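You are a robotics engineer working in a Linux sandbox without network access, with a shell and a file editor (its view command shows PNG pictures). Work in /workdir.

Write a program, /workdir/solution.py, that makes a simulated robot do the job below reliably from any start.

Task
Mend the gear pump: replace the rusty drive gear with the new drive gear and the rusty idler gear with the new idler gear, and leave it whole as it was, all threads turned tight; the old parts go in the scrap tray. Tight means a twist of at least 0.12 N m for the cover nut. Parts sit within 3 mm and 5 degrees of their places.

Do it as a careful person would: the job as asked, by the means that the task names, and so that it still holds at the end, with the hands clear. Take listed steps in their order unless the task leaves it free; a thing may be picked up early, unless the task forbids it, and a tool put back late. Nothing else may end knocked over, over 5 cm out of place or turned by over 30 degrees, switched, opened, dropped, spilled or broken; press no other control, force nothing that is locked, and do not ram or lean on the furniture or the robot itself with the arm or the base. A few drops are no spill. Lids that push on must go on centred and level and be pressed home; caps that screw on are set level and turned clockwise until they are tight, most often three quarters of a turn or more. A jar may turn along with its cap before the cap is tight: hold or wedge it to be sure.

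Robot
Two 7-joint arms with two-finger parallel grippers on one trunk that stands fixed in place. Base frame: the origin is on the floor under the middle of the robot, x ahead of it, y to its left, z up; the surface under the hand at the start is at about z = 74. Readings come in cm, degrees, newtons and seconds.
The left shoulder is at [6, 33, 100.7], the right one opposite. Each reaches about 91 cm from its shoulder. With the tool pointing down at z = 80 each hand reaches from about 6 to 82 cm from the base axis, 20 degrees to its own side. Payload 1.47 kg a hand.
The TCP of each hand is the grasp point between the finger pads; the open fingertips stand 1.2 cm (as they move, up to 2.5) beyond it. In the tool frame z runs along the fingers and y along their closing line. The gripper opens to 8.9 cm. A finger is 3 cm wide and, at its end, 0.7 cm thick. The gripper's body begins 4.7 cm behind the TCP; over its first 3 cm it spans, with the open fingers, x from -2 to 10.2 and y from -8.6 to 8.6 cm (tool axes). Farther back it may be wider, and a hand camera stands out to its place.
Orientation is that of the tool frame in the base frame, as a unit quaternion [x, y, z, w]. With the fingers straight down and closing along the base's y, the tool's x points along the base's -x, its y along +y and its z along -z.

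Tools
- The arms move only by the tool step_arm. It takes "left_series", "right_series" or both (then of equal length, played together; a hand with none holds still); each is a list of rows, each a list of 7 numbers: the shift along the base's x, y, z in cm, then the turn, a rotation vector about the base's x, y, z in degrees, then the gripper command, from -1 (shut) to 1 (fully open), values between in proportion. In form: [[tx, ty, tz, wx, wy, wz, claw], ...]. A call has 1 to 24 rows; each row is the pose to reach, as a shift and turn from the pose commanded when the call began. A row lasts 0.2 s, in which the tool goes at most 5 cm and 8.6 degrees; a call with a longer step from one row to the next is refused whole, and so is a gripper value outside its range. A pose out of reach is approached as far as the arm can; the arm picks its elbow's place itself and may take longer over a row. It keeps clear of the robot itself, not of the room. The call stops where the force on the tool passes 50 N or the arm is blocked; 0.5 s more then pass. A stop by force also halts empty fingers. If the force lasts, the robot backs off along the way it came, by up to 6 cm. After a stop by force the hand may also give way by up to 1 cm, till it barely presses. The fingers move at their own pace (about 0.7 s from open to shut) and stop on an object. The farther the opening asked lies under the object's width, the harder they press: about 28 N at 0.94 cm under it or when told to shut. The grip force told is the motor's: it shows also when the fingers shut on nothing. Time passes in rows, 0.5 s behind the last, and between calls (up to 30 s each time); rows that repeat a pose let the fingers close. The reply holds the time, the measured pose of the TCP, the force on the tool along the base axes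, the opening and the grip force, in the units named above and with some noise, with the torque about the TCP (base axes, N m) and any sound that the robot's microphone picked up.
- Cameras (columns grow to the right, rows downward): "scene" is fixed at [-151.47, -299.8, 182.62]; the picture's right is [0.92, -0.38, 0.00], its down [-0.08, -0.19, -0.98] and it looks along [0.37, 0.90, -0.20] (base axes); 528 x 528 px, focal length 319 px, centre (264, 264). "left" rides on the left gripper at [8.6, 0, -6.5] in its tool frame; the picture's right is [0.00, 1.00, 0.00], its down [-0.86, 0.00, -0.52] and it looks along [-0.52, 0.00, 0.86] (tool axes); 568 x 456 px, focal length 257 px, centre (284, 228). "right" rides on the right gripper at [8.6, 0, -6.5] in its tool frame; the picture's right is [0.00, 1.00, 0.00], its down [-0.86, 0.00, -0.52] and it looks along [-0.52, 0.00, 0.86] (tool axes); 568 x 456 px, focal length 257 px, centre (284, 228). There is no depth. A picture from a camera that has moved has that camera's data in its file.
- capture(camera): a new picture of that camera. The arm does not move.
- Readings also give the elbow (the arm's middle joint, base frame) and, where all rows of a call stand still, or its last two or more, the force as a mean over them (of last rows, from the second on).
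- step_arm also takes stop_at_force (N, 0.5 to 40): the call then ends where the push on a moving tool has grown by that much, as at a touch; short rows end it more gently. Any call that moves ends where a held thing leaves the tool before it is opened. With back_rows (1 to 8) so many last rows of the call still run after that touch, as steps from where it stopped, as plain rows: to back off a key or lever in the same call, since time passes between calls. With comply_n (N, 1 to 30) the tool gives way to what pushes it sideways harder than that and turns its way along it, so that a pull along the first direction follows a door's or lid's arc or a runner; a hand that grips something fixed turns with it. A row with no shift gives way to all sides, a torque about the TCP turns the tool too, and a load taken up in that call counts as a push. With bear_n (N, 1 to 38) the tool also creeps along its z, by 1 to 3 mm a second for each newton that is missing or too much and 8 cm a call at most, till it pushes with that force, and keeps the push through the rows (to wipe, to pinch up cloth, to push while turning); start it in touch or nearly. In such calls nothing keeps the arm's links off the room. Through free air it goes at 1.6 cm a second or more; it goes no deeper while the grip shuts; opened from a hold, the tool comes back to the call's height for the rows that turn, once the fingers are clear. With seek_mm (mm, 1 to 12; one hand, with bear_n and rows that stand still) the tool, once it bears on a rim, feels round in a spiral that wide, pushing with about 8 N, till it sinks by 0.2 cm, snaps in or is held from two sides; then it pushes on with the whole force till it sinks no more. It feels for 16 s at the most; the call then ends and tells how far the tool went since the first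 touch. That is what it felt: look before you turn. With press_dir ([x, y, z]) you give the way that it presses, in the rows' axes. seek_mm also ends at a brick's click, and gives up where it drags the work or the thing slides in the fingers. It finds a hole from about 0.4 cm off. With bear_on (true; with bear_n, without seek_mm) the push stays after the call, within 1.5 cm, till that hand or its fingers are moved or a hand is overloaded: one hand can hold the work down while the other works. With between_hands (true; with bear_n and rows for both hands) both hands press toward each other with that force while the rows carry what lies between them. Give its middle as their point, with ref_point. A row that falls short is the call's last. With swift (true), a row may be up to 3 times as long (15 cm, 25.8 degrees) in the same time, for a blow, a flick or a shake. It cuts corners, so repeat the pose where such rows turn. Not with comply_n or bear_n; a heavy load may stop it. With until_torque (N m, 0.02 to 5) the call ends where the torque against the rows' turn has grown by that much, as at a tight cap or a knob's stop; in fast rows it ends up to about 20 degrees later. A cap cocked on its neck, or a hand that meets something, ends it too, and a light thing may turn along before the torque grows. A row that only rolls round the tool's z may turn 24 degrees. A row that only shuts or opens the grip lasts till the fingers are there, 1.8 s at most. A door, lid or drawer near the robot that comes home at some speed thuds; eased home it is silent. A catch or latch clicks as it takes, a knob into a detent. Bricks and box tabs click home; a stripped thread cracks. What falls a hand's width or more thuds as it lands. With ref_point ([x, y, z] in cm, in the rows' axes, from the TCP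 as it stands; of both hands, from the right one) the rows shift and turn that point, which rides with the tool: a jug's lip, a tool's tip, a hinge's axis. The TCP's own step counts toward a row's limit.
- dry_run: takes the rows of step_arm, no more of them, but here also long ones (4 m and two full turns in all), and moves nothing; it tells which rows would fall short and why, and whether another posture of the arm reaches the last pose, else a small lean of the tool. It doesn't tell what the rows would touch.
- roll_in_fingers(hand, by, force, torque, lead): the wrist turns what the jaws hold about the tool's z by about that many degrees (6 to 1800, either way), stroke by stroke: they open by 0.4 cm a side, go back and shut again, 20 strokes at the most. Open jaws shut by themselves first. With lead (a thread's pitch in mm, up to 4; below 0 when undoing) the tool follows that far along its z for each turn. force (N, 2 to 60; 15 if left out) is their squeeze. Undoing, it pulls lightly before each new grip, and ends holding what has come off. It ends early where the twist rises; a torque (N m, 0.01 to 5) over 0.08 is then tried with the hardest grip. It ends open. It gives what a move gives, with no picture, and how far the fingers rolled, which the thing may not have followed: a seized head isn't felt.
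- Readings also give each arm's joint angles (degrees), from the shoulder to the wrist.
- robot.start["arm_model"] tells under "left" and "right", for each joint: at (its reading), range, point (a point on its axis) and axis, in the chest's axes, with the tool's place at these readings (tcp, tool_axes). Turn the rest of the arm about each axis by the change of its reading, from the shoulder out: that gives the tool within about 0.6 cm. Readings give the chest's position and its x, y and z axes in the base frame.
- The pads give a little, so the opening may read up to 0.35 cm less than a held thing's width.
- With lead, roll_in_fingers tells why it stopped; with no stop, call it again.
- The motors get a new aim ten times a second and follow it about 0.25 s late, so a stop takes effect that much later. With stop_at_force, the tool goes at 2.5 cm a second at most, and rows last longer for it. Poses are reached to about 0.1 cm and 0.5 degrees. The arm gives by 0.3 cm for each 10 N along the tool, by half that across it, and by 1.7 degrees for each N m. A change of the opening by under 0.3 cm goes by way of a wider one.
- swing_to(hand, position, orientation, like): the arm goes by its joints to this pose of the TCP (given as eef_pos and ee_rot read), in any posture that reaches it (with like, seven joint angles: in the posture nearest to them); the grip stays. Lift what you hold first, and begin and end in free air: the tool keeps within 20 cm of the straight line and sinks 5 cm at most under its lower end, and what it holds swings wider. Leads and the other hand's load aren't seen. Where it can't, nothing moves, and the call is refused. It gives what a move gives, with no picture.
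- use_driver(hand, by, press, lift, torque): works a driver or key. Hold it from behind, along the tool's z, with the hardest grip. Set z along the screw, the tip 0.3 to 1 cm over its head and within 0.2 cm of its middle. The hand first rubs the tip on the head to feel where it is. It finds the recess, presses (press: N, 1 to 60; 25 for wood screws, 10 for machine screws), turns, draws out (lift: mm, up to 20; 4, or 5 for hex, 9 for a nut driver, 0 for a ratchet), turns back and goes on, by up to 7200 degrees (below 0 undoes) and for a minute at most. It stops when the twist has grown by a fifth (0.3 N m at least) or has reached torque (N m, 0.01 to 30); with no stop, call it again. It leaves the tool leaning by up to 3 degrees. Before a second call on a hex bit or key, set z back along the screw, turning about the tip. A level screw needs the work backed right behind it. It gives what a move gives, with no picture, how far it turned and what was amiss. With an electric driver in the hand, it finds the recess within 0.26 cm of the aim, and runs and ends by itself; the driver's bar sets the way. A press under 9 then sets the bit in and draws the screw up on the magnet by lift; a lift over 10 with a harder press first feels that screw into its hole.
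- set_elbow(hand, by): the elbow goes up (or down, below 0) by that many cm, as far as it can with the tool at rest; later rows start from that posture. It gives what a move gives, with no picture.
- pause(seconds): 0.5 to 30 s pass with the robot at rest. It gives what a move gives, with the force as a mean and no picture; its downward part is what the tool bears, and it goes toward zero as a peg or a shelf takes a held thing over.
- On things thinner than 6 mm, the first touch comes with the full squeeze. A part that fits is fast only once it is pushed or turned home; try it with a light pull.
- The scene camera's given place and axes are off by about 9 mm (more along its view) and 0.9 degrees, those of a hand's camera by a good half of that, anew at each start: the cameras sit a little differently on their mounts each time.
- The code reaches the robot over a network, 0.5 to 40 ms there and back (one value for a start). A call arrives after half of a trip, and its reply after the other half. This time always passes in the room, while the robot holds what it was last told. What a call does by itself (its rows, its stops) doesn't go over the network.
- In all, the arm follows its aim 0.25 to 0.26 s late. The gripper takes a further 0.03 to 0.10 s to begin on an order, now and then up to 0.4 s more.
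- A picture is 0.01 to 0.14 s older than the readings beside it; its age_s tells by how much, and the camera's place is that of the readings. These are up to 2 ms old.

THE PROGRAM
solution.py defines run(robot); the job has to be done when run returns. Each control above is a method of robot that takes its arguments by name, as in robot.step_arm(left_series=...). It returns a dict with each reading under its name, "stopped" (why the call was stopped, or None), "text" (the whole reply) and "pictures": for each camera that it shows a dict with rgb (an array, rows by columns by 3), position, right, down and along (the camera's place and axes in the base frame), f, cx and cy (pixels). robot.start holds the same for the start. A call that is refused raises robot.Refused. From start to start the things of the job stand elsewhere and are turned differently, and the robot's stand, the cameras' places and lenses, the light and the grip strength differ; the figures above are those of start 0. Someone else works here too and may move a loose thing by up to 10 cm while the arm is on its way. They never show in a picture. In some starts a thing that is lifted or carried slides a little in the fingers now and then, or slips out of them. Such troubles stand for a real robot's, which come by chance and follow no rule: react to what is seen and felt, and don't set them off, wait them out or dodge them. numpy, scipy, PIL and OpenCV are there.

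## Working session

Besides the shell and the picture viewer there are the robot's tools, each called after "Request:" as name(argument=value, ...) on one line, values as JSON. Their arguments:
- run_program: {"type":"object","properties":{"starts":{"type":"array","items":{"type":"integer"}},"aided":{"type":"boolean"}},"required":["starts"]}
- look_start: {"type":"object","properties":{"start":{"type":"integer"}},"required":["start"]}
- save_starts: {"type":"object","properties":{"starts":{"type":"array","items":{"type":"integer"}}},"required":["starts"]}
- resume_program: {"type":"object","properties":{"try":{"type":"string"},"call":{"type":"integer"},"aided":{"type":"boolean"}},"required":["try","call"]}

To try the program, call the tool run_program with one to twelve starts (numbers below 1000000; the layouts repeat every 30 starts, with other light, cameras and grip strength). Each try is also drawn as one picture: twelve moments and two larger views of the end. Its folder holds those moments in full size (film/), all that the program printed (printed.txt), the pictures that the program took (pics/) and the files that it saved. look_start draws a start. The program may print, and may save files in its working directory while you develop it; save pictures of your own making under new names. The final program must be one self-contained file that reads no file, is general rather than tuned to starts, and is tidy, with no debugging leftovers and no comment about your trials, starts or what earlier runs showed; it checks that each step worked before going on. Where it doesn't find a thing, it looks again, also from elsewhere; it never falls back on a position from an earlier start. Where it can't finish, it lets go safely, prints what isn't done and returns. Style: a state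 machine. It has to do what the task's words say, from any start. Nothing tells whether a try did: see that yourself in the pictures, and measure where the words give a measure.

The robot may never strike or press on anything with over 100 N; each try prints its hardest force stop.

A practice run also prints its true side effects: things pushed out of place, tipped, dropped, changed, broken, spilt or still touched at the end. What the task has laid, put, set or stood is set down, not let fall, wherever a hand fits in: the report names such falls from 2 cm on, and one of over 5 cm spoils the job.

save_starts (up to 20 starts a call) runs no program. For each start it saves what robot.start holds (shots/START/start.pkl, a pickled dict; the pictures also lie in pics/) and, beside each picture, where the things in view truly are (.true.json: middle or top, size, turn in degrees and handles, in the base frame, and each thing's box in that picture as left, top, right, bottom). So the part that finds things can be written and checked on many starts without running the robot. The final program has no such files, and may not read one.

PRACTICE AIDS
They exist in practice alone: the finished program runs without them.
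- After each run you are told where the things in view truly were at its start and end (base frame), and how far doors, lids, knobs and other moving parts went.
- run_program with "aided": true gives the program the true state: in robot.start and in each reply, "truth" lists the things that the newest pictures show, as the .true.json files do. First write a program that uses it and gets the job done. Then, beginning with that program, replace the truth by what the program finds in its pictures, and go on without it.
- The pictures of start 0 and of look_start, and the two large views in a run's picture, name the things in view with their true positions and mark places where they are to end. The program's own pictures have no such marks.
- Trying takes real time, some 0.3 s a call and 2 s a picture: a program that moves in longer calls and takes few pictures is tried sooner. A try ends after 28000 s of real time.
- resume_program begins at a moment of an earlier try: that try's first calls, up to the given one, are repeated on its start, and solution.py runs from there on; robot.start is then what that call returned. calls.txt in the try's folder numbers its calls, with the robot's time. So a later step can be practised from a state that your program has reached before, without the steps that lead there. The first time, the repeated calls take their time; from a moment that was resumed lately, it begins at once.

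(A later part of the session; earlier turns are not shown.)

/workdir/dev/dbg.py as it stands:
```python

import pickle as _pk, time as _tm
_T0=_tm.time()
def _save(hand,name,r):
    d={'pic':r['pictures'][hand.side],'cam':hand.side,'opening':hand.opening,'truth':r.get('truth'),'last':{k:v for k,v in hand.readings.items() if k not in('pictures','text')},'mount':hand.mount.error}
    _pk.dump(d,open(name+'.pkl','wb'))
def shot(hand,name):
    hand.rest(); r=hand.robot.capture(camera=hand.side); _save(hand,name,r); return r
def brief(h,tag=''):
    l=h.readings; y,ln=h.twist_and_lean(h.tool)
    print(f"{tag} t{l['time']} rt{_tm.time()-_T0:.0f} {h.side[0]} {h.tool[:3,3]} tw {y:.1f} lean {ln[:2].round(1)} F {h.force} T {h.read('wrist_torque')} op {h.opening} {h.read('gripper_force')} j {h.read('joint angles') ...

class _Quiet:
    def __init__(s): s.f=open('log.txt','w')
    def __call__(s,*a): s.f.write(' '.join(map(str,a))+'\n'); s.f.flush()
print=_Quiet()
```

View /workdir/v/a.png

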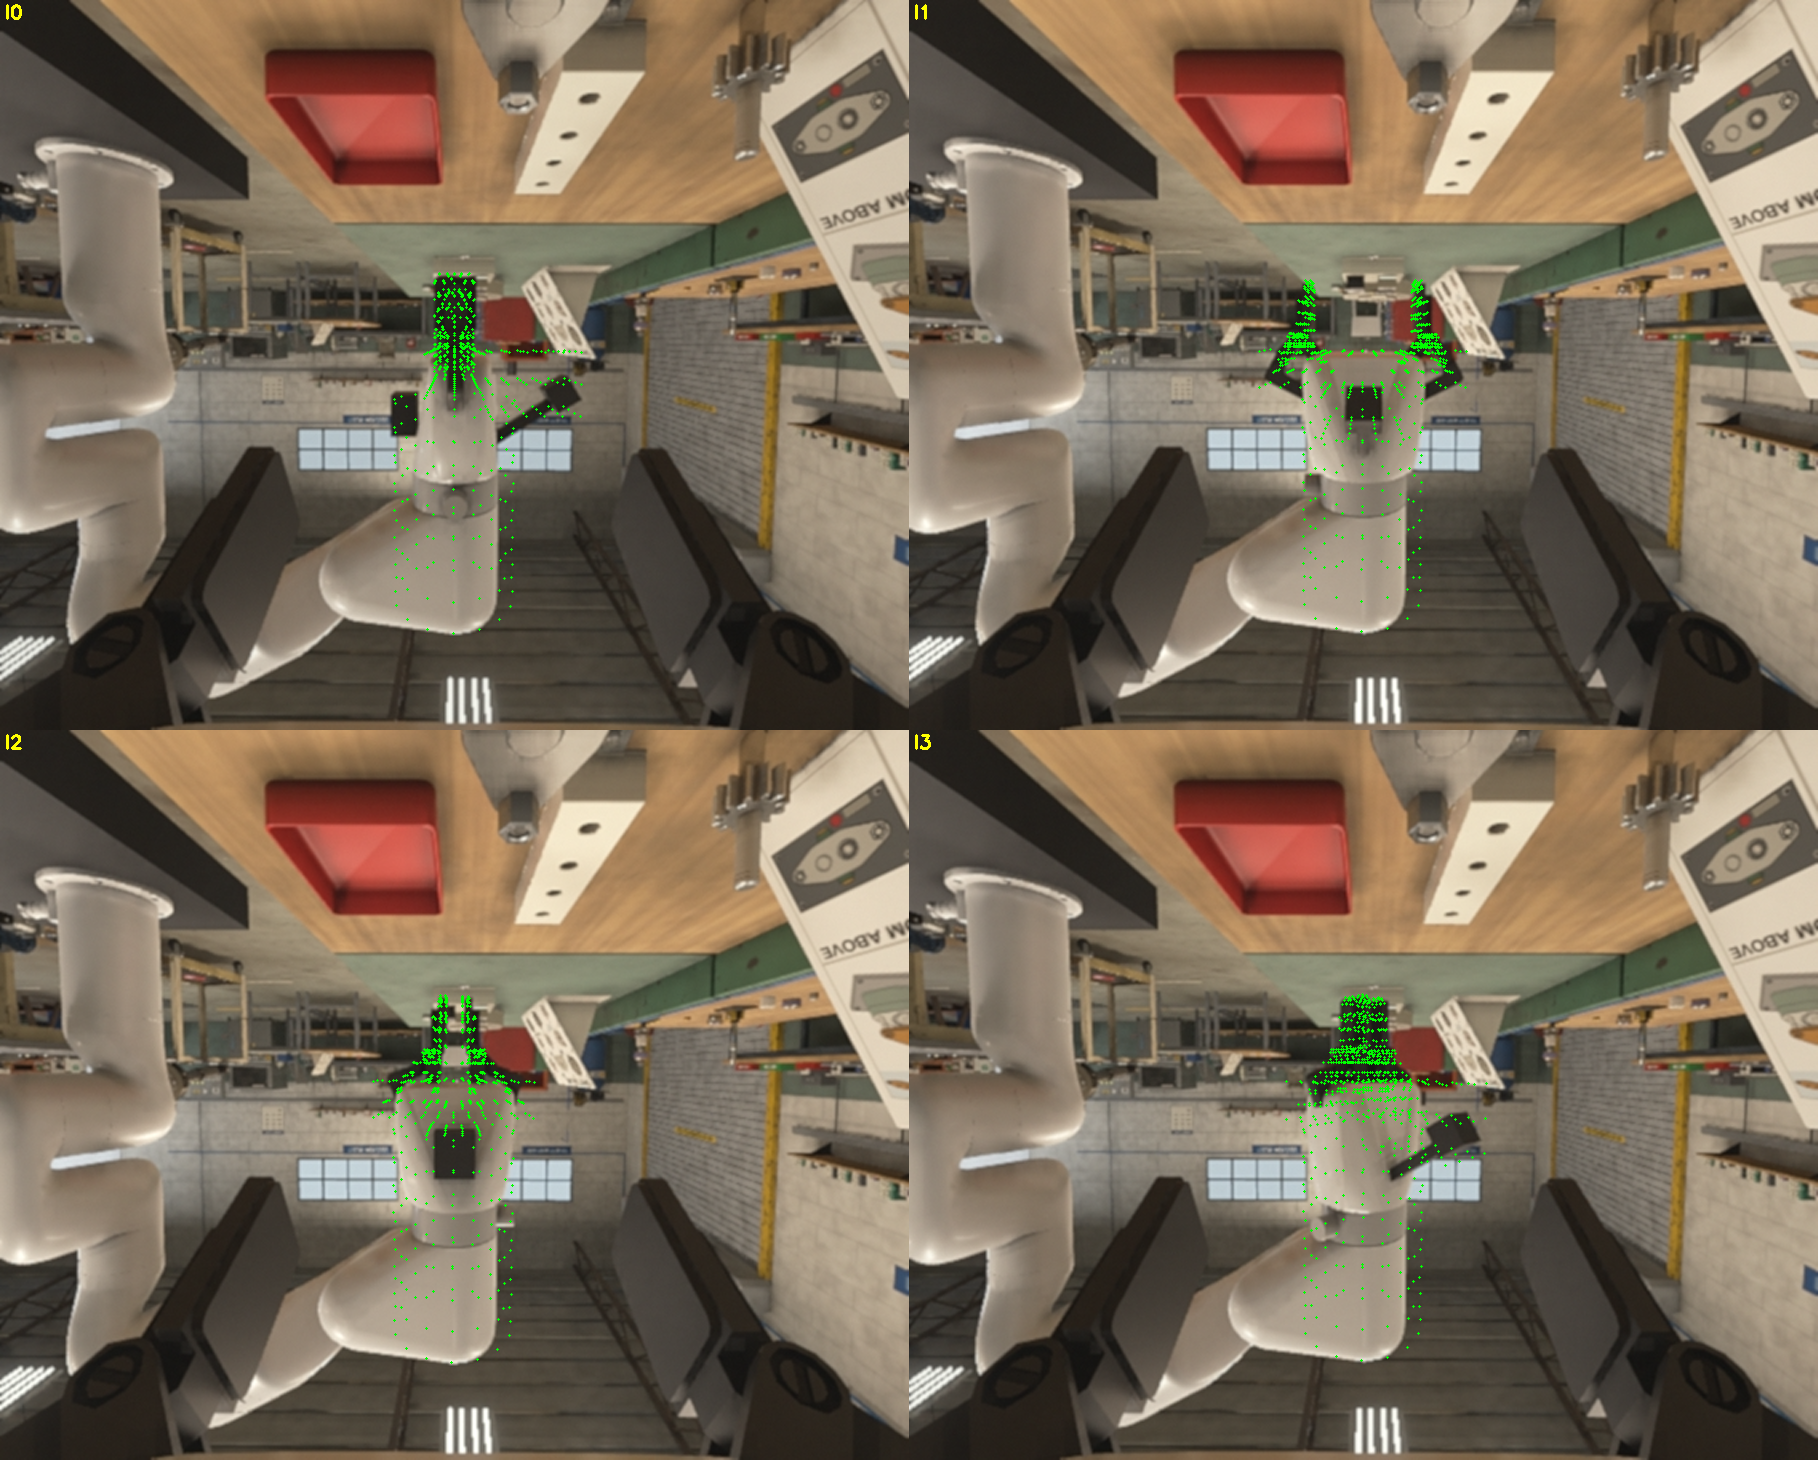

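```bash
cd /workdir/dev; wc -l p*.py dbg.py tv.py; cat p0_head.py p1_models.py
```

```text
   77 p0_head.py
  216 p1_models.py
  210 p2_vision.py
  159 p3_find.py
  178 p4_hand.py
   16 dbg.py
   53 tv.py
  909 total
"""Mend the gear pump: swap both rusty gears for the new ones and close it up again.

Lengths are in cm, angles in degrees, forces in newtons. A pose is a 4 x 4 matrix.
"""
from functools import cached_property, lru_cache

import cv2
import numpy as np
from scipy import ndimage
from scipy.optimize import least_squares
from scipy.spatial.transform import Rotation

# ------------------------------------------------------------------ geometry

X, Y, Z = np.eye(3)


def unit(v):
    v = np.asarray(v, float)
    return v / np.maximum(np.linalg.norm(v, axis=-1, keepdims=True), 1e-9)


def rot(vector):
    return Rotation.from_rotvec(vector, degrees=True).as_matrix()


def rotvec(matrix):
    return Rotation.from_matrix(matrix[:3, :3]).as_rotvec(degrees=True)


def pose(place=(0, 0, 0), turn=np.eye(3)):
    out = np.eye(4)
    out[:3, :3], out[:3, 3] = turn, place
    return out


def inv(p):
    return pose(-p[:3, :3].T @ p[:3, 3], p[:3, :3].T)


def apply(p, points):
    return np.asarray(points, float) @ p[:3, :3].T + p[:3, 3]


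def shifted(p, by):
    return pose(p[:3, 3] + by, p[:3, :3])


def nudged(p, step):
    """Shift and turn a pose about its own origin, along the axes of its parent frame."""
    return pose(p[:3, 3] + step[:3], rot(step[3:6]) @ p[:3, :3])


def heading(v):
    return float(np.degrees(np.arctan2(v[1], v[0])))


def compass(angle):
    return np.array([np.cos(np.radians(angle)), np.sin(np.radians(angle)), 0.0])


def angle_between(a, b):
    return float(np.degrees(np.arccos(np.clip(unit(a) @ unit(b), -1, 1))))


def wrap(angle, period=360.0):
    return (angle + period / 2) % period - period / 2


def flat_distance(a, b):
    return float(np.hypot(a[0] - b[0], a[1] - b[1]))


def swing(a, b):
    """The smallest rotation that takes direction a to direction b."""
    return rot(unit(np.cross(a, b)) * angle_between(a, b))


# -------------------------------------------------------------- part models

def circle(radius, x=0.0, y=0.0, corners=36):
    a = np.linspace(0, 2 * np.pi, corners, endpoint=False)
    return np.c_[x + radius * np.cos(a), y + radius * np.sin(a)]


def rectangle(x0, x1, y0, y1):
    return np.array([[x0, y0], [x1, y0], [x1, y1], [x0, y1]], float)


def hull(*outlines):
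    return cv2.convexHull(np.vstack(outlines).astype(np.float32))[:, 0].astype(float)


def outward(outline):
    side = np.roll(outline, -1, 0) - outline
    return unit(np.c_[side[:, 1], -side[:, 0]])


def resample(outline, spacing):
    """Evenly spaced points along a closed outline, with its direction at each."""
    loop = np.vstack([outline, outline[:1]])
    run = np.r_[0, np.cumsum(np.linalg.norm(np.diff(loop, axis=0), axis=1))]
    count = max(8, round(run[-1] / spacing))
    at = (np.arange(count) + 0.5) * run[-1] / count

    def along(s):
        return np.c_[np.interp(s % run[-1], run, loop[:, 0]), np.interp(s % run[-1], run, loop[:, 1])]

    chord = along(at + 0.07) - along(at - 0.07)
    straight = np.linalg.norm(chord, axis=1) > 0.125
    return along(at)[straight], unit(chord)[straight]


class Prism:
    """An outline with holes, drawn out along z. Height zero makes it a painted mark."""
    CELL = 0.02

    def __init__(self, outline, z0, z1, holes=(), spacing=0.25, creased=False, rims=(0, 1)):
        self.outline, self.z0, self.z1, self.creased, self.spacing = outline, z0, z1, creased, spacing
        self.normals = outward(outline)
        self.envelope = cv2.approxPolyDP(hull(outline).astype(np.float32), 0.04, True)[:, 0].astype(float)
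        self.facets = outward(self.envelope)
        rims = [(resample(o, spacing), z) for o in (outline, *holes) for z in {(z0, z1)[k] for k in rims}]
        self.points = np.vstack([np.c_[p, np.full(len(p), z)] for (p, _), z in rims])
        self.tangents = np.vstack([np.c_[t, np.zeros(len(t))] for (_, t), _ in rims])
        self.corner = outline.min(0) - 0.1
        size = np.ceil((outline.max(0) + 0.1 - self.corner) / self.CELL).astype(int)
        filled = np.zeros(size[::-1], np.uint8)
        for shape, value in [(outline, 1)] + [(h, 0) for h in holes]:
            cv2.fillPoly(filled, [np.round((shape - self.corner) / self.CELL).astype(np.int32)], value)
        self.solid = cv2.erode(filled, np.ones((5, 5), np.uint8)) > 0

    @property
    def corners(self):
        return np.array([(x, y, z) for x, y in self.envelope for z in (self.z0, self.z1)])

    def distance(self, points):
        """About how far points lie outside the prism's envelope."""
        aside = (points[:, :2] @ self.facets.T - (self.facets * self.envelope).sum(1)).max(1)
        above = np.maximum(self.z0 - points[:, 2], points[:, 2] - self.z1)
        return np.hypot(aside.clip(0), above.clip(0)) + np.maximum(aside, above).clip(None, 0)

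    def edges(self, eye):
        facing = np.einsum("ij,ij->i", self.normals, eye[:2] - self.outline) > 0
        upright = self.outline if self.creased else self.outline[facing != np.roll(facing, 1)]
        levels = np.arange(self.z0 + 0.15, self.z1 - 0.1, max(self.spacing, 0.25))
        sides = np.c_[np.repeat(upright, len(levels), 0), np.tile(levels, len(upright))]
        return np.vstack([self.points, sides]), np.vstack([self.tangents, np.tile(Z, (len(sides), 1))])

    def hides(self, points, eye):
        hidden = np.zeros(len(points), bool)
        if self.z1 - self.z0 < 0.08:
            return hidden
        ray = eye - points
        ray[np.abs(ray) < 1e-6] = 1e-6
        low = np.r_[self.corner, self.z0 + 0.03]
        high = np.r_[self.outline.max(0), self.z1 - 0.03]
        a, b = (low - points) / ray, (high - points) / ray
        enter = np.minimum(a, b).max(1).clip(0, None)
        leave = np.maximum(a, b).min(1).clip(None, 1)
        k = np.flatnonzero(enter < leave)
        steps = enter[k, None] + (leave - enter)[k, None] * np.linspace(0.0, 1.0, 24)
        cells = ((points[k, None, :2] + steps[..., None] * ray[k, None, :2] - self.corner) / self.CELL + 0.5)
        cells = cells.astype(int).clip(0, np.array(self.solid.shape[::-1]) - 1)
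        hidden[k] = self.solid[cells[..., 1], cells[..., 0]].any(1)
        return hidden


class Model:
    """A rigid part made of prisms. Screens hide edges but show none of their own.

    With elbow_room, edges of different prisms that look closer than so many pixels are left out.
    The hands keep clear of its solids.
    """

    def __init__(self, prisms, screens=(), elbow_room=0.0, solids=()):
        self.prisms, self.screens, self.elbow_room = list(prisms), list(screens), elbow_room
        self.solids = list(solids) or [p for p in self.prisms + self.screens if p.z1 > p.z0]
        self.corners = np.vstack([p.corners for p in self.solids])

    def distance(self, points):
        return np.min([p.distance(points) for p in self.solids], axis=0)

    def hides(self, points, eye):
        return np.any([p.hides(points, eye) for p in self.prisms + self.screens], axis=0)

    def edges(self, eye, focal):
        parts = [p.edges(eye) for p in self.prisms]
        points, tangents = map(np.vstack, zip(*parts))
        seen = ~self.hides(points, eye)
        if self.elbow_room:
            owner = np.concatenate([np.full(len(p), k) for k, (p, _) in enumerate(parts)])[seen]
            rays, runs = unit(points[seen] - eye), tangents[seen]
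            gaps = focal * (rays[:, None] - rays[None])
            aside = np.abs(np.einsum("ijk,ik->ij", gaps, unit(np.cross(rays, runs))))
            near = (aside < self.elbow_room) & (np.linalg.norm(gaps, axis=2) < 2 * self.elbow_room)
            seen[seen] = ~(near & (owner[:, None] != owner[None])).any(1)
        return points[seen], tangents[seen]


STUD_Y, BORE_Y = 5.8, 1.8
DECK_Z, STUD_Z = 6.5, 10.3
PLATE_H, COVER_H, NUT_H = 0.8, 1.6, 1.5
NUT_FLATS, PITCH = 1.7, 0.15
SHAFT_R, TEETH_R, TEETH_H, JOURNAL = 0.7, 2.05, 2.0, 2.9
FLANGE_W = 5.6
TRAY_H, TRAY_FLOOR = 3.45, 0.4


def flange(grown=0.0):
    """The outline that the pump's body, wear plate and cover share."""
    return hull(*(circle(r + grown, 0, s * y, 72)
                  for r, y in ((FLANGE_W / 2, BORE_Y), (1.3, STUD_Y)) for s in (1, -1)))


FLANGE = flange()
HEXAGON = circle(NUT_FLATS / np.sqrt(3), corners=6)
STUD_HOLES = [circle(0.63, 0, s * STUD_Y) for s in (1, -1)]
TOOTH = [(1.42, 0.19), (1.62, 0.21), (1.80, 0.19), (1.94, 0.14), (TEETH_R, 0.08)]
TEETH = np.array([(rot(Z * 30 * k) @ [np.sqrt(r * r - w * w), w, 0])[:2] for k in range(12)
                  for r, w in [(r, -w) for r, w in TOOTH] + TOOTH[::-1]])


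def gear_model(foot, top, ends=True):
    """The origin is the middle of the teeth; z runs to the end that is up in the pump."""
    shafts = [Prism(circle(SHAFT_R), z0, z1, spacing=0.2, rims=rims)
              for z0, z1, rims in ((0.1 - foot, -TEETH_H / 2, [1]), (TEETH_H / 2, top - 0.1, [0]))]
    tips = [Prism(circle(SHAFT_R - 0.05), z, z, spacing=0.2) for z in (0.05 - foot, top - 0.05) if ends]
    return Model([Prism(TEETH, -TEETH_H / 2, TEETH_H / 2, spacing=0.2), *shafts, *tips])


def pump_model():
    """The closed pump. The origin is on the bench, and y runs from the idler to the drive gear."""
    lid = DECK_Z + PLATE_H + COVER_H
    marks = [circle(0.48, x, y) for x in (-4.1, 4.1) for y in (-7.59, 7.59)]
    marks += [circle(0.76, -4.01, 2.07), rectangle(-4.73, -3.48, 3.13, 6.6)]
    return Model([Prism(rectangle(-4.92, 4.92, -8.46, 8.46), 0, 0, spacing=0.5),
                  Prism(rectangle(-5, 5, -8.49, 8.49), 0.92, 0.92, spacing=0.7),
                  *(Prism(m, 1.02, 1.02, spacing=0.3) for m in marks),
                  Prism(FLANGE, 1.0, 1.0, spacing=0.5),
                  Prism(flange(-0.04), lid - 0.09, lid - 0.09, spacing=0.4),
                  Prism(circle(1.02, 0, BORE_Y), lid + 0.5, lid + 0.5)],
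                 [Prism(rectangle(-4.92, 4.92, -8.46, 8.46), 0, 0.92), Prism(flange(-0.03), 1.0, lid - 0.1),
                  Prism(rectangle(-4.2, 4.2, -1.1, 1.1), 4.3, 6.45),
                  Prism(circle(0.8, 0, BORE_Y), lid, lid + 2.3),
                  *(Prism(circle(1.1, 0, s * STUD_Y), lid, lid + NUT_H) for s in (1, -1))], elbow_room=3.0)


def body_model():
    """The pump without its loose parts."""
    pockets = [circle(2.2, 0, s * BORE_Y) for s in (1, -1)]
    return Model([Prism(FLANGE, DECK_Z - TEETH_H, DECK_Z, pockets)],
                 [Prism(FLANGE, 1.0, DECK_Z - TEETH_H), Prism(rectangle(-5, 5, -8.5, 8.5), 0, 1.0),
                  Prism(rectangle(-4.2, 4.2, -1.1, 1.1), 4.3, 6.45),
                  *(Prism(circle(0.5, 0, s * STUD_Y), DECK_Z, STUD_Z) for s in (1, -1))])


def leaflet_model():
    """The leaflet's board, with x running up from the middle of its lower edge."""
    panels = [rectangle(x0, x1, y, y + 10.1) for x0, x1 in ((0.85, 14.0), (14.0, 27.3))
              for y in (-20.2, -10.1, 0.0, 10.1)]
    marks = panels[::2] + [rectangle(4.0, 9.3, -19.8, -10.7), rectangle(0.1, 29.7, -21, 21)]
    return Model([Prism(m, 0, 0, spacing=0.8) for m in marks],
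                 solids=[Prism(marks[-1], -5, 0), Prism(rectangle(2.5, 20, -21, 21), -17.5, -5)])


def tray_model():
    rim = hull(*(circle(1.0, x, y) for x in (-5.45, 5.45) for y in (-7.9, 7.9)))
    walls = [rectangle(x, x + 0.4, -9, 9) for x in (-6.5, 6.1)] + [rectangle(-6.5, 6.5, y, y + 0.4) for y in (-9, 8.6)]
    return Model([Prism(rim, TRAY_H, TRAY_H, spacing=0.5), Prism(rim, 0, 0, spacing=1.0)],
                 [Prism(w, 0, TRAY_H - 0.05) for w in walls] + [Prism(rim, 0, TRAY_FLOOR)])


GEAR_TOP = {"drive": 5.6, "idler": 2.9}
GEAR_FOOT = TEETH_H / 2 + JOURNAL
MODELS = {
    "pump": pump_model(),
    "body": body_model(),
    "drive": gear_model(GEAR_FOOT, GEAR_TOP["drive"]),
    "idler": gear_model(GEAR_FOOT, GEAR_TOP["idler"]),
    "gear": gear_model(GEAR_TOP["idler"], GEAR_TOP["idler"], ends=False),
    "tray": tray_model(),
    "rack": Model([Prism(rectangle(-2.8, 2.8, -11.35, 11.35), 0, 3.5,
                         [circle(0.8, 0, y) for y in (-8.25, -2.75, 2.75, 8.25)], spacing=0.6, creased=True)],
                  [Prism(rectangle(-1, 1, -13.2, 13.2), 0, 0.4)]),
    "leaflet": leaflet_model(),
    "nut": Model([Prism(HEXAGON, 0, NUT_H, [circle(0.54)], spacing=0.15, creased=True)]),
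    "plate": Model([Prism(FLANGE, 0, PLATE_H, STUD_HOLES + [circle(0.83, 0, s * BORE_Y) for s in (1, -1)])]),
    "cover": Model([Prism(FLANGE, 0, COVER_H, STUD_HOLES),
                    Prism(circle(1.05, 0, BORE_Y), COVER_H + 0.5, COVER_H + 0.5, spacing=0.15),
                    Prism(circle(1.03, 0, -BORE_Y), COVER_H + 0.1, COVER_H + 0.1)]),
}
```

```bash
cd /workdir/dev; cat p2_vision.py
```

```text
# ------------------------------------------------------------------- vision

CAMERA = pose((8.64, -0.03, -6.52), np.array([[0, 1, 0], [-0.856, 0, -0.517], [-0.517, 0, 0.856]]).T)
CAMERA[:3, :3] = rot(rotvec(CAMERA))


def fingertip(opening):
    """How far the fingertips stand beyond the tool's grasp point."""
    return float(np.interp(opening, [0, 2, 4, 5, 6, 7, 8, 8.9], [2.47, 2.5, 2.41, 2.29, 2.11, 1.88, 1.58, 1.24]))


def sample(image, uv):
    uv = np.asarray(uv, np.float32)
    flat = uv.reshape(-1, 2)
    padded = np.zeros((-(-max(len(flat), 1) // 256) * 256, 2), np.float32)
    padded[:len(flat)] = flat
    out = cv2.remap(image, padded.reshape(-1, 256, 2), None, cv2.INTER_LINEAR, borderMode=cv2.BORDER_REPLICATE)
    return out.reshape(-1, *image.shape[2:])[:len(flat)].reshape(*uv.shape[:-1], *image.shape[2:])


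class Mount:
    """How a hand camera truly sits, relative to the place that the robot reports for it."""

    def __init__(self):
        self.error = np.eye(4)
        self.known = False


class View:
    """One picture of a hand camera."""
    BINS = 8

    def __init__(self, picture, mount, opening):
        self.rgb = np.ascontiguousarray(picture["rgb"])
        self.smooth = cv2.GaussianBlur(self.rgb.astype(np.float32), (0, 0), 0.7)
        self.focal = picture["f"]
        self.centre = np.array([picture["cx"], picture["cy"]]) - 0.5
        axes = np.array([picture["right"], picture["down"], picture["along"]]).T
        self.reported = pose(picture["position"], rot(rotvec(axes)))
        self.tool = self.reported @ inv(CAMERA)
        self.mount, self.opening = mount, opening
        self.open_sky = self._beside_fingers()
        self._responses = {}
        red, green, blue = np.moveaxis(np.log(cv2.GaussianBlur(self.smooth, (0, 0), 0.8) + 8), 2, 0)
        self.warmth, self.purple = red - blue, red + blue - 2 * green
        self.smooth *= 160 / max(np.percentile(self.smooth[..., 1][self.open_sky > 0], 70), 60)

    @property
    def camera(self):
        return self.reported @ self.mount.error

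    def pixels(self, points):
        """Where points given in the camera's frame lie in the picture."""
        return self.focal * points[..., :2] / np.maximum(points[..., 2:], 0.5) + self.centre

    def project(self, points):
        return self.pixels(apply(inv(self.camera), points))

    def cast(self, uv, level):
        """Where the rays through pixels meet a level plane."""
        uv = np.asarray(uv, float)
        rays = np.concatenate([(uv - self.centre) / self.focal, np.ones((*uv.shape[:-1], 1))], -1)
        rays = rays @ self.camera[:3, :3].T
        eye = self.camera[:3, 3]
        return eye + rays * (level - eye[2]) / np.minimum(rays[..., 2:], -0.05)

    def usable(self, uv):
        return sample(self.open_sky, uv) > 0

    def _beside_fingers(self):
        mask = np.full(self.rgb.shape[:2], 255, np.uint8)
        to_camera = inv(CAMERA @ self.mount.error)
        for block in finger_blocks(self.opening):
            corners = self.pixels(apply(to_camera, block))
            cv2.fillConvexPoly(mask, np.round(hull(corners)).astype(np.int32), 0)
        mask[[0, -1]], mask[:, [0, -1]], mask[-14:] = 0, 0, 0
        margin = 7 if self.mount.known else 21
        return (cv2.erode(mask, np.ones((margin, margin), np.uint8)) > 0).astype(np.uint8)

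    @cached_property
    def wood(self):
        """The pixels that have the colour of the bench top."""
        likely = (self.open_sky > 0) & (self.warmth > 0.35) & (np.abs(self.purple) < 0.3)
        if not likely.any():
            return likely
        warmth, purple = np.median(self.warmth[likely]), np.median(self.purple[likely])
        like = (self.warmth > 0.7 * warmth) & (np.abs(self.purple - purple * self.warmth / warmth) < 0.16)
        return like & (self.open_sky > 0)

    def covered(self, things, margin):
        """The pixels that lie on or near these things."""
        mask = np.zeros(self.rgb.shape[:2], np.uint8)
        for model, where in things:
            for solid in model.solids:
                uv = self.project(apply(where, solid.corners))
                cv2.fillConvexPoly(mask, np.round(hull(uv)).astype(np.int32), 1)
        return cv2.dilate(mask, np.ones((2 * margin + 1, 2 * margin + 1), np.uint8)) > 0

    def responses(self, blur):
        """For each edge direction, how much a pixel looks like it lies on such an edge (0 on average)."""
        if blur not in self._responses:
            gx, gy = (cv2.Sobel(self.smooth, cv2.CV_32F, *d, scale=0.125) for d in ((1, 0), (0, 1)))
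            xx, yy, xy = (gx * gx).sum(2), (gy * gy).sum(2), (gx * gy).sum(2)
            twice = np.arctan2(2 * xy, xx - yy)
            strength = np.sqrt(xx + yy)
            strength = strength ** 2 / (strength ** 2 + 7.0 ** 2) * self.open_sky
            maps = []
            for k in range(self.BINS):
                agree = np.cos(twice - 2 * np.pi * k / self.BINS)
                maps.append(cv2.GaussianBlur((strength * agree).astype(np.float32), (0, 0), blur))
            self._responses[blur] = np.stack(maps)
        return self._responses[blur]

    def outline(self, model, placed, others=()):
        """The model's visible edge points, with their pixels and the edge's normal there."""
        to_camera = inv(self.camera) @ placed
        points, tangents = model.edges(inv(to_camera)[:3, 3], self.focal)
        seen = apply(to_camera, points)[:, 2] > 2
        for other, where in others:
            local = inv(where) @ placed
            seen &= ~other.hides(apply(local, points), apply(inv(where), self.camera[:3, 3]))
        uv = self.pixels(apply(to_camera, points))
        run = unit(self.pixels(apply(to_camera, points + 0.01 * tangents)) - uv)
        return points[seen], uv[seen], np.c_[-run[seen, 1], run[seen, 0]]

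    def nearest_edges(self, uv, normals, reach):
        """Along each normal, the offset of the best edge within reach, and its quality from 0 to 1."""
        s = np.arange(-reach - 1.0, reach + 1.01, 0.5)
        across = np.c_[-normals[:, 1], normals[:, 0]]
        line = uv[:, None] + s[None, :, None] * normals[:, None]
        left, middle, right = (sample(self.smooth, line + k * across[:, None]) for k in (-1, 0, 1))
        profile = (left + middle + right) / 3
        slope = np.linalg.norm(profile[:, 2:] - profile[:, :-2], axis=2)
        skew = np.linalg.norm(right - left, axis=2)[:, 2:-2] / 2
        before, here, after = slope[:, :-2], slope[:, 1:-1], slope[:, 2:]
        quality = here ** 2 / (here ** 2 + 6.0 ** 2 + 4 * skew ** 2) * ((here >= before) & (here > after))
        worth = quality * here ** 0.25 * np.exp(-0.5 * (s[2:-2] / (0.7 * reach)) ** 2)
        k, best = np.arange(len(uv)), worth.argmax(1)
        bend = np.minimum(before[k, best] - 2 * here[k, best] + after[k, best], -1e-6)
        offset = s[2:-2][best] + (0.25 * (before[k, best] - after[k, best]) / bend).clip(-0.25, 0.25)
        return offset, quality[k, best] * self.usable(uv) * self.usable(uv + offset[:, None] * normals)


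def finger_blocks(opening):
    """Convex blocks that enclose each finger and its links, in the tool's frame."""
    gap, tip = opening / 2, fingertip(opening)
    sections = [[(gap, gap + 0.6, 1.1, tip), (gap, gap + 0.65, 1.5, tip - 0.7), (gap, gap + 0.7, 1.5, tip - 5.6)],
                [(gap + 0.5, gap + 1.15, 1.2, tip - 1.7), (gap + 0.5, gap + 1.3, 1.2, tip - 5.6)],
                [(gap + 0.7, gap + 1.8, 1.4, tip - 4.5), (gap + 0.5, gap + 2.2, 1.4, tip - 5.6),
                 (1.2 + 0.33 * gap, 0.45 * gap + 5.6, 1.4, -6.5)]]
    return [np.array([(sx * x, side * y, z) for y0, y1, x, z in section for y in (y0, y1) for sx in (1, -1)])
            for section in sections for side in (1, -1)]


def adjust(model, views, place, slack, reaches, others=(), first=0.0):
    """Find the numbers q for which the model at place(q, view) lies on the pictures' edges.

    slack tells how far each number may be from 0. Returns q and the share of edges that agree.
    """
    slack = np.asarray(slack, float)
    q = np.zeros(len(slack)) + first
    steps = np.diag(np.minimum(slack, 1.0) * 1e-3)
    for reach in reaches:
        matches = []
        for view in views:
            points, uv, normals = view.outline(model, place(q, view), others)
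            offset, quality = view.nearest_edges(uv, normals, reach)
            k = quality > 0.15
            matches.append((view, points[k], uv[k] + offset[k, None] * normals[k], normals[k], quality[k]))

        def misses(at):
            return np.concatenate([((v.pixels(apply(inv(v.camera) @ place(at, v), p)) - goal) * n).sum(1)
                                   for v, p, goal, n, _ in matches])

        quality = np.concatenate([m[4] for m in matches])
        miss = misses(q)
        slopes = np.stack([(misses(q + d) - miss) / d.sum() for d in steps], 1)
        change = np.zeros(len(q))
        for _ in range(4):
            weight = quality / (1 + ((miss + slopes @ change) / (0.3 * reach)) ** 2) ** 2
            normal = slopes.T @ (slopes * weight[:, None]) + np.diag(slack ** -2.0)
            change = -np.linalg.solve(normal, slopes.T @ (weight * miss) + q / slack ** 2)
        q = q + change
    return q, agreement(model, views, lambda view: place(q, view), others)


def agreement(model, views, place, others=()):
    """The share of the model's visible edges that the pictures confirm."""
    good, count = 0.0, 0.0
    for view in views:
        _, uv, normals = view.outline(model, place(view), others)
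        offset, quality = view.nearest_edges(uv, normals, 2.0)
        good += (quality * np.exp(-0.5 * (offset / 0.9) ** 2)).sum()
        count += view.usable(uv).sum() + 0.1 * len(uv)
    return good / max(count, 20.0)


FREE = (1.0, 1.0, 1.0, 10.0, 10.0, 10.0)
LEVEL = (1.0, 1.0, 0.02, 0.05, 0.05, 10.0)


def fit(model, views, start, slack=FREE, reaches=(4, 3, 2, 2, 1.5), others=(), held=False):
    """Refine a part's pose: in the base frame, or in the tool's frame if it is held."""
    def place(q, view):
        return view.tool @ nudged(start, q) if held else nudged(start, q)

    q, score = adjust(model, views, place, slack, reaches, others)
    return nudged(start, q), score
```

```bash
cd /workdir/dev; cat p3_find.py
```

```text
# ----------------------------------------------------------- finding things

def search(model, views, starts, radius, step, blur, others=(), plane=(X, Y)):
    """Slide the model over a grid round each start pose; the best pose for each, best first."""
    span = np.arange(-round(radius / step), round(radius / step) + 1) * step
    grid = np.array([(x, y) for x in span for y in span if np.hypot(x, y) <= radius + 1e-6]) @ np.array(plane)
    found = []
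    for start in starts:
        total = np.zeros(len(grid))
        for view in views:
            points, _, normals = view.outline(model, start, others)
            thin = slice(None, None, 1 + len(points) // 160)
            to_camera = inv(view.camera)
            local = apply(to_camera @ start, points[thin]).astype(np.float32)
            uv = view.pixels(local + (grid @ to_camera[:3, :3].T).astype(np.float32)[:, None])
            maps = view.responses(blur)
            u, v = (np.rint(uv[..., k]).clip(0, maps.shape[2 - k] - 1).astype(int) for k in (0, 1))
            bins = np.rint(np.arctan2(normals[thin, 1], normals[thin, 0]) / np.pi * view.BINS).astype(int)
            total += maps[bins % view.BINS, v, u].sum(1) * thin.step / np.sqrt(len(points) + 20)
        found.append((total.max(), shifted(start, grid[total.argmax()])))
    return [p for _, p in sorted(found, key=lambda f: -f[0])]


def home_in(model, views, starts, radius, slack=LEVEL):
    """Search a large thing coarsely, then finely; returns its pose and the agreement."""
    found = []
    for rough in search(model, views, starts, radius, 0.8, 3.5)[:3]:
        near = [nudged(rough, np.r_[0, 0, 0, Z * a]) for a in (-6, -3, 0, 3, 6)]
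        found.append(fit(model, views, search(model, views, near, 1.5, 0.3, 2.0)[0], slack, (6, 4, 3, 2, 2)))
    return max(found, key=lambda f: f[1])


def find_pump(view, level):
    """Poses for the pump, from green patches that have bench round them, each with a score."""
    green = cv2.morphologyEx(((view.purple < -0.2) & ~view.wood & (view.open_sky > 0)).astype(np.uint8),
                             cv2.MORPH_OPEN, np.ones((2, 2)))
    _, _, stats, middles = cv2.connectedComponentsWithStats(green)
    ring = np.c_[circle(11.0), np.zeros(36)]
    found, tried = [], []
    for k in 1 + np.argsort(-stats[1:, cv2.CC_STAT_AREA])[:30]:
        spot = view.cast(middles[k], level + 3.5) - Z * 3.5
        among_wood = sample(view.wood.astype(np.uint8), view.project(spot + ring)).mean()
        if among_wood > 0.35 and len(tried) < 4 and all(flat_distance(spot, s) > 4 for s in tried):
            tried.append(spot)
            starts = [pose(spot + Z * z, rot(Z * yaw)) for yaw in range(0, 360, 15) for z in (-0.6, 0.6)]
            where, score = home_in(MODELS["pump"], [view], starts, 6.5, (1, 1, 0.5, 0.5, 0.5, 10))
            found.append((pose(np.r_[where[:2, 3], level], rot(Z * heading(where[:3, 0]))), score))
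    return found


def find_fixture(name, views, centre, radius):
    """Find the tray, the rack or the leaflet; returns its pose and the agreement."""
    yaws, tilt = (range(-42, 43, 6), -63) if name == "leaflet" else (range(-90, 90, 9), 0)
    return home_in(MODELS[name], views, [pose(centre, rot(Z * yaw) @ rot(Y * tilt)) for yaw in yaws], radius)


BENCH_X, BENCH_Y = np.arange(20, 95, 0.5), np.arange(-55, 55, 0.5)


def bench_grid(level):
    return np.stack([*np.meshgrid(BENCH_X, BENCH_Y, indexing="ij"), np.full((len(BENCH_X), len(BENCH_Y)), level)], -1)


def bare_bench(views, level):
    """For each cell of the bench grid, how far the pictures show bare wood all round it."""
    grid = bench_grid(level)
    bare = np.any([sample(ndimage.binary_erosion(v.wood, iterations=2).astype(np.uint8), v.project(grid))
                   for v in views], axis=0)
    return 0.5 * ndimage.distance_transform_edt(np.pad(bare, 1))[1:-1, 1:-1]


def strangers(views, known, level):
    """Spots on the bench where a small thing shows that isn't one of the known ones, plainest first."""
    grid, masks = bench_grid(level), []
    for view in views:
        sees = (view.open_sky > 0) & ~view.covered(known, 3)
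        odd = cv2.morphologyEx((sees & ~view.wood).astype(np.uint8), cv2.MORPH_OPEN, np.ones((2, 2)))
        _, labels, stats, middles = cv2.connectedComponentsWithStats(odd)
        scale = np.linalg.norm(view.cast(middles, level + 3) - view.camera[:3, 3], axis=1) / view.focal
        small = (stats[:, 2:4].max(1) * scale < 18) & (scale < 0.25)
        sees &= (odd == 0) | small[labels]
        masks.append(np.dstack([sees & (odd > 0), sees]).astype(np.float32))
    strength = np.zeros(grid.shape[:2])
    for height in (1.0, 2.2, 3.6, 4.8):
        total = sum(sample(m, v.project(grid + Z * height)) for v, m in zip(views, masks))
        odd, seen = np.moveaxis(cv2.GaussianBlur(total, (0, 0), 1.8), 2, 0)
        strength = np.maximum(strength, odd / (seen + 1.5))
    regions, _ = ndimage.label(bare_bench(views, level) > 1.0)
    cells = np.argwhere(regions == 1 + np.bincount(regions.ravel(), minlength=2)[1:].argmax())
    strength *= cv2.fillConvexPoly(np.zeros(regions.shape, np.uint8), hull(cells[:, ::-1]).astype(np.int32), 1)
    peaks = np.argwhere((strength == ndimage.maximum_filter(strength, 13)) & (strength > 0.15))
    spots = []
    for i, j in sorted(peaks, key=lambda p: -strength[tuple(p)]):
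        if all(flat_distance(grid[i, j], s) > 3 for s in spots):
            spots.append(grid[i, j])
    return spots


def resting(model, turn, spot):
    """The pose of a part so turned that rests on the level of the spot."""
    return pose(spot - Z * (model.corners @ turn[2]).min(), turn)


def evidence(model, views, placed, others):
    """How much more the pictures confirm of a part's edges than chance would."""
    total = 0.0
    for view in views:
        _, uv, normals = view.outline(model, placed, others)
        offset, quality = view.nearest_edges(uv, normals, 2.5)
        total += (quality * np.exp(-0.5 * (offset / 1.3) ** 2) - 0.3 * view.usable(uv)).sum()
    return total


def find_gear(views, spot, radius, others):
    """Search a gear near a spot, standing, leaning or lying. For each kind: pose, agreement and evidence."""
    core, turned_over = MODELS["gear"], pose(turn=rot(Y * 180))
    standing = [pose(spot + Z * GEAR_FOOT, rot(Z * phase)) for phase in range(0, 30, 6)]
    lying = [pose(spot + Z * height, rot(Z * yaw) @ rot(Y * tilt) @ rot(Z * 15))
             for tilt, height, end in ((58, 2.2, 360), (73, 2.2, 360), (90, 2.0, 180)) for yaw in range(0, end, 15)]
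    found = [fit(core, views, p, LEVEL, others=others) for p in search(core, views, standing, radius, 0.2, 1.3)[:2]]
    for rough in search(core, views, lying, radius, 0.3, 1.6)[:8]:
        near = [nudged(rough, np.r_[0, 0, 0, Z * a]) @ pose(turn=rot(Z * phase))
                for a in (-5, 0, 5) for phase in (-10, 0, 10)]
        found.append(fit(core, views, search(core, views, near, 0.6, 0.15, 1.3, others)[0], others=others))
    best = max(found, key=lambda f: f[1])[0]
    stands = best[2, 2] > 0.99
    result = {}
    for kind in GEAR_TOP:
        ways = [fit(MODELS[kind], views, p, LEVEL if stands else FREE, (2, 2, 1.5), others)
                for p in ([best] if stands else [best, best @ turned_over])]
        result[kind] = max(((p, score, evidence(MODELS[kind], views, p, others)) for p, score in ways),
                           key=lambda way: way[2])
    return result


def calibrate(views, pump):
    """Work out a camera's mount from pictures of the closed pump; returns the pump's pose and the agreement."""
    model, mount = MODELS["pump"], views[0].mount
    slack = np.array([0.5, 0.5, 0.8, 1, 1, 1, 1, 1, 0.3, 0.01, 0.01, 5])
    corners = np.array([(x, y, z) for x in (-3, 3) for y in (-7, 7) for z in (0, 8)], float)
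    mount.error = np.eye(4)

    def place(q, view):
        return view.camera @ inv(view.camera @ nudged(np.eye(4), q[:6])) @ nudged(pump, q[6:])

    seen = []
    for view in views:
        starts = search(model, [view], [shifted(pump, Z * z) for z in (-1.2, -0.6, 0, 0.6, 1.2)], 2.0, 0.2, 2.0)
        looks, _ = max((fit(model, [view], p, reaches=(6, 4, 3, 2, 2)) for p in starts[:3]), key=lambda f: f[1])
        seen.append(view.project(apply(looks, corners)))

    def misses(q):
        return np.r_[np.ravel([v.project(apply(place(q, v), corners)) - uv for v, uv in zip(views, seen)]), q / slack]

    first = least_squares(misses, np.zeros(12), loss="cauchy").x
    q, score = adjust(model, views, place, slack, (4, 3, 2, 2, 1.5, 1.5), first=first)
    mount.error = nudged(np.eye(4), q[:6])
    return nudged(pump, q[6:]), score
```

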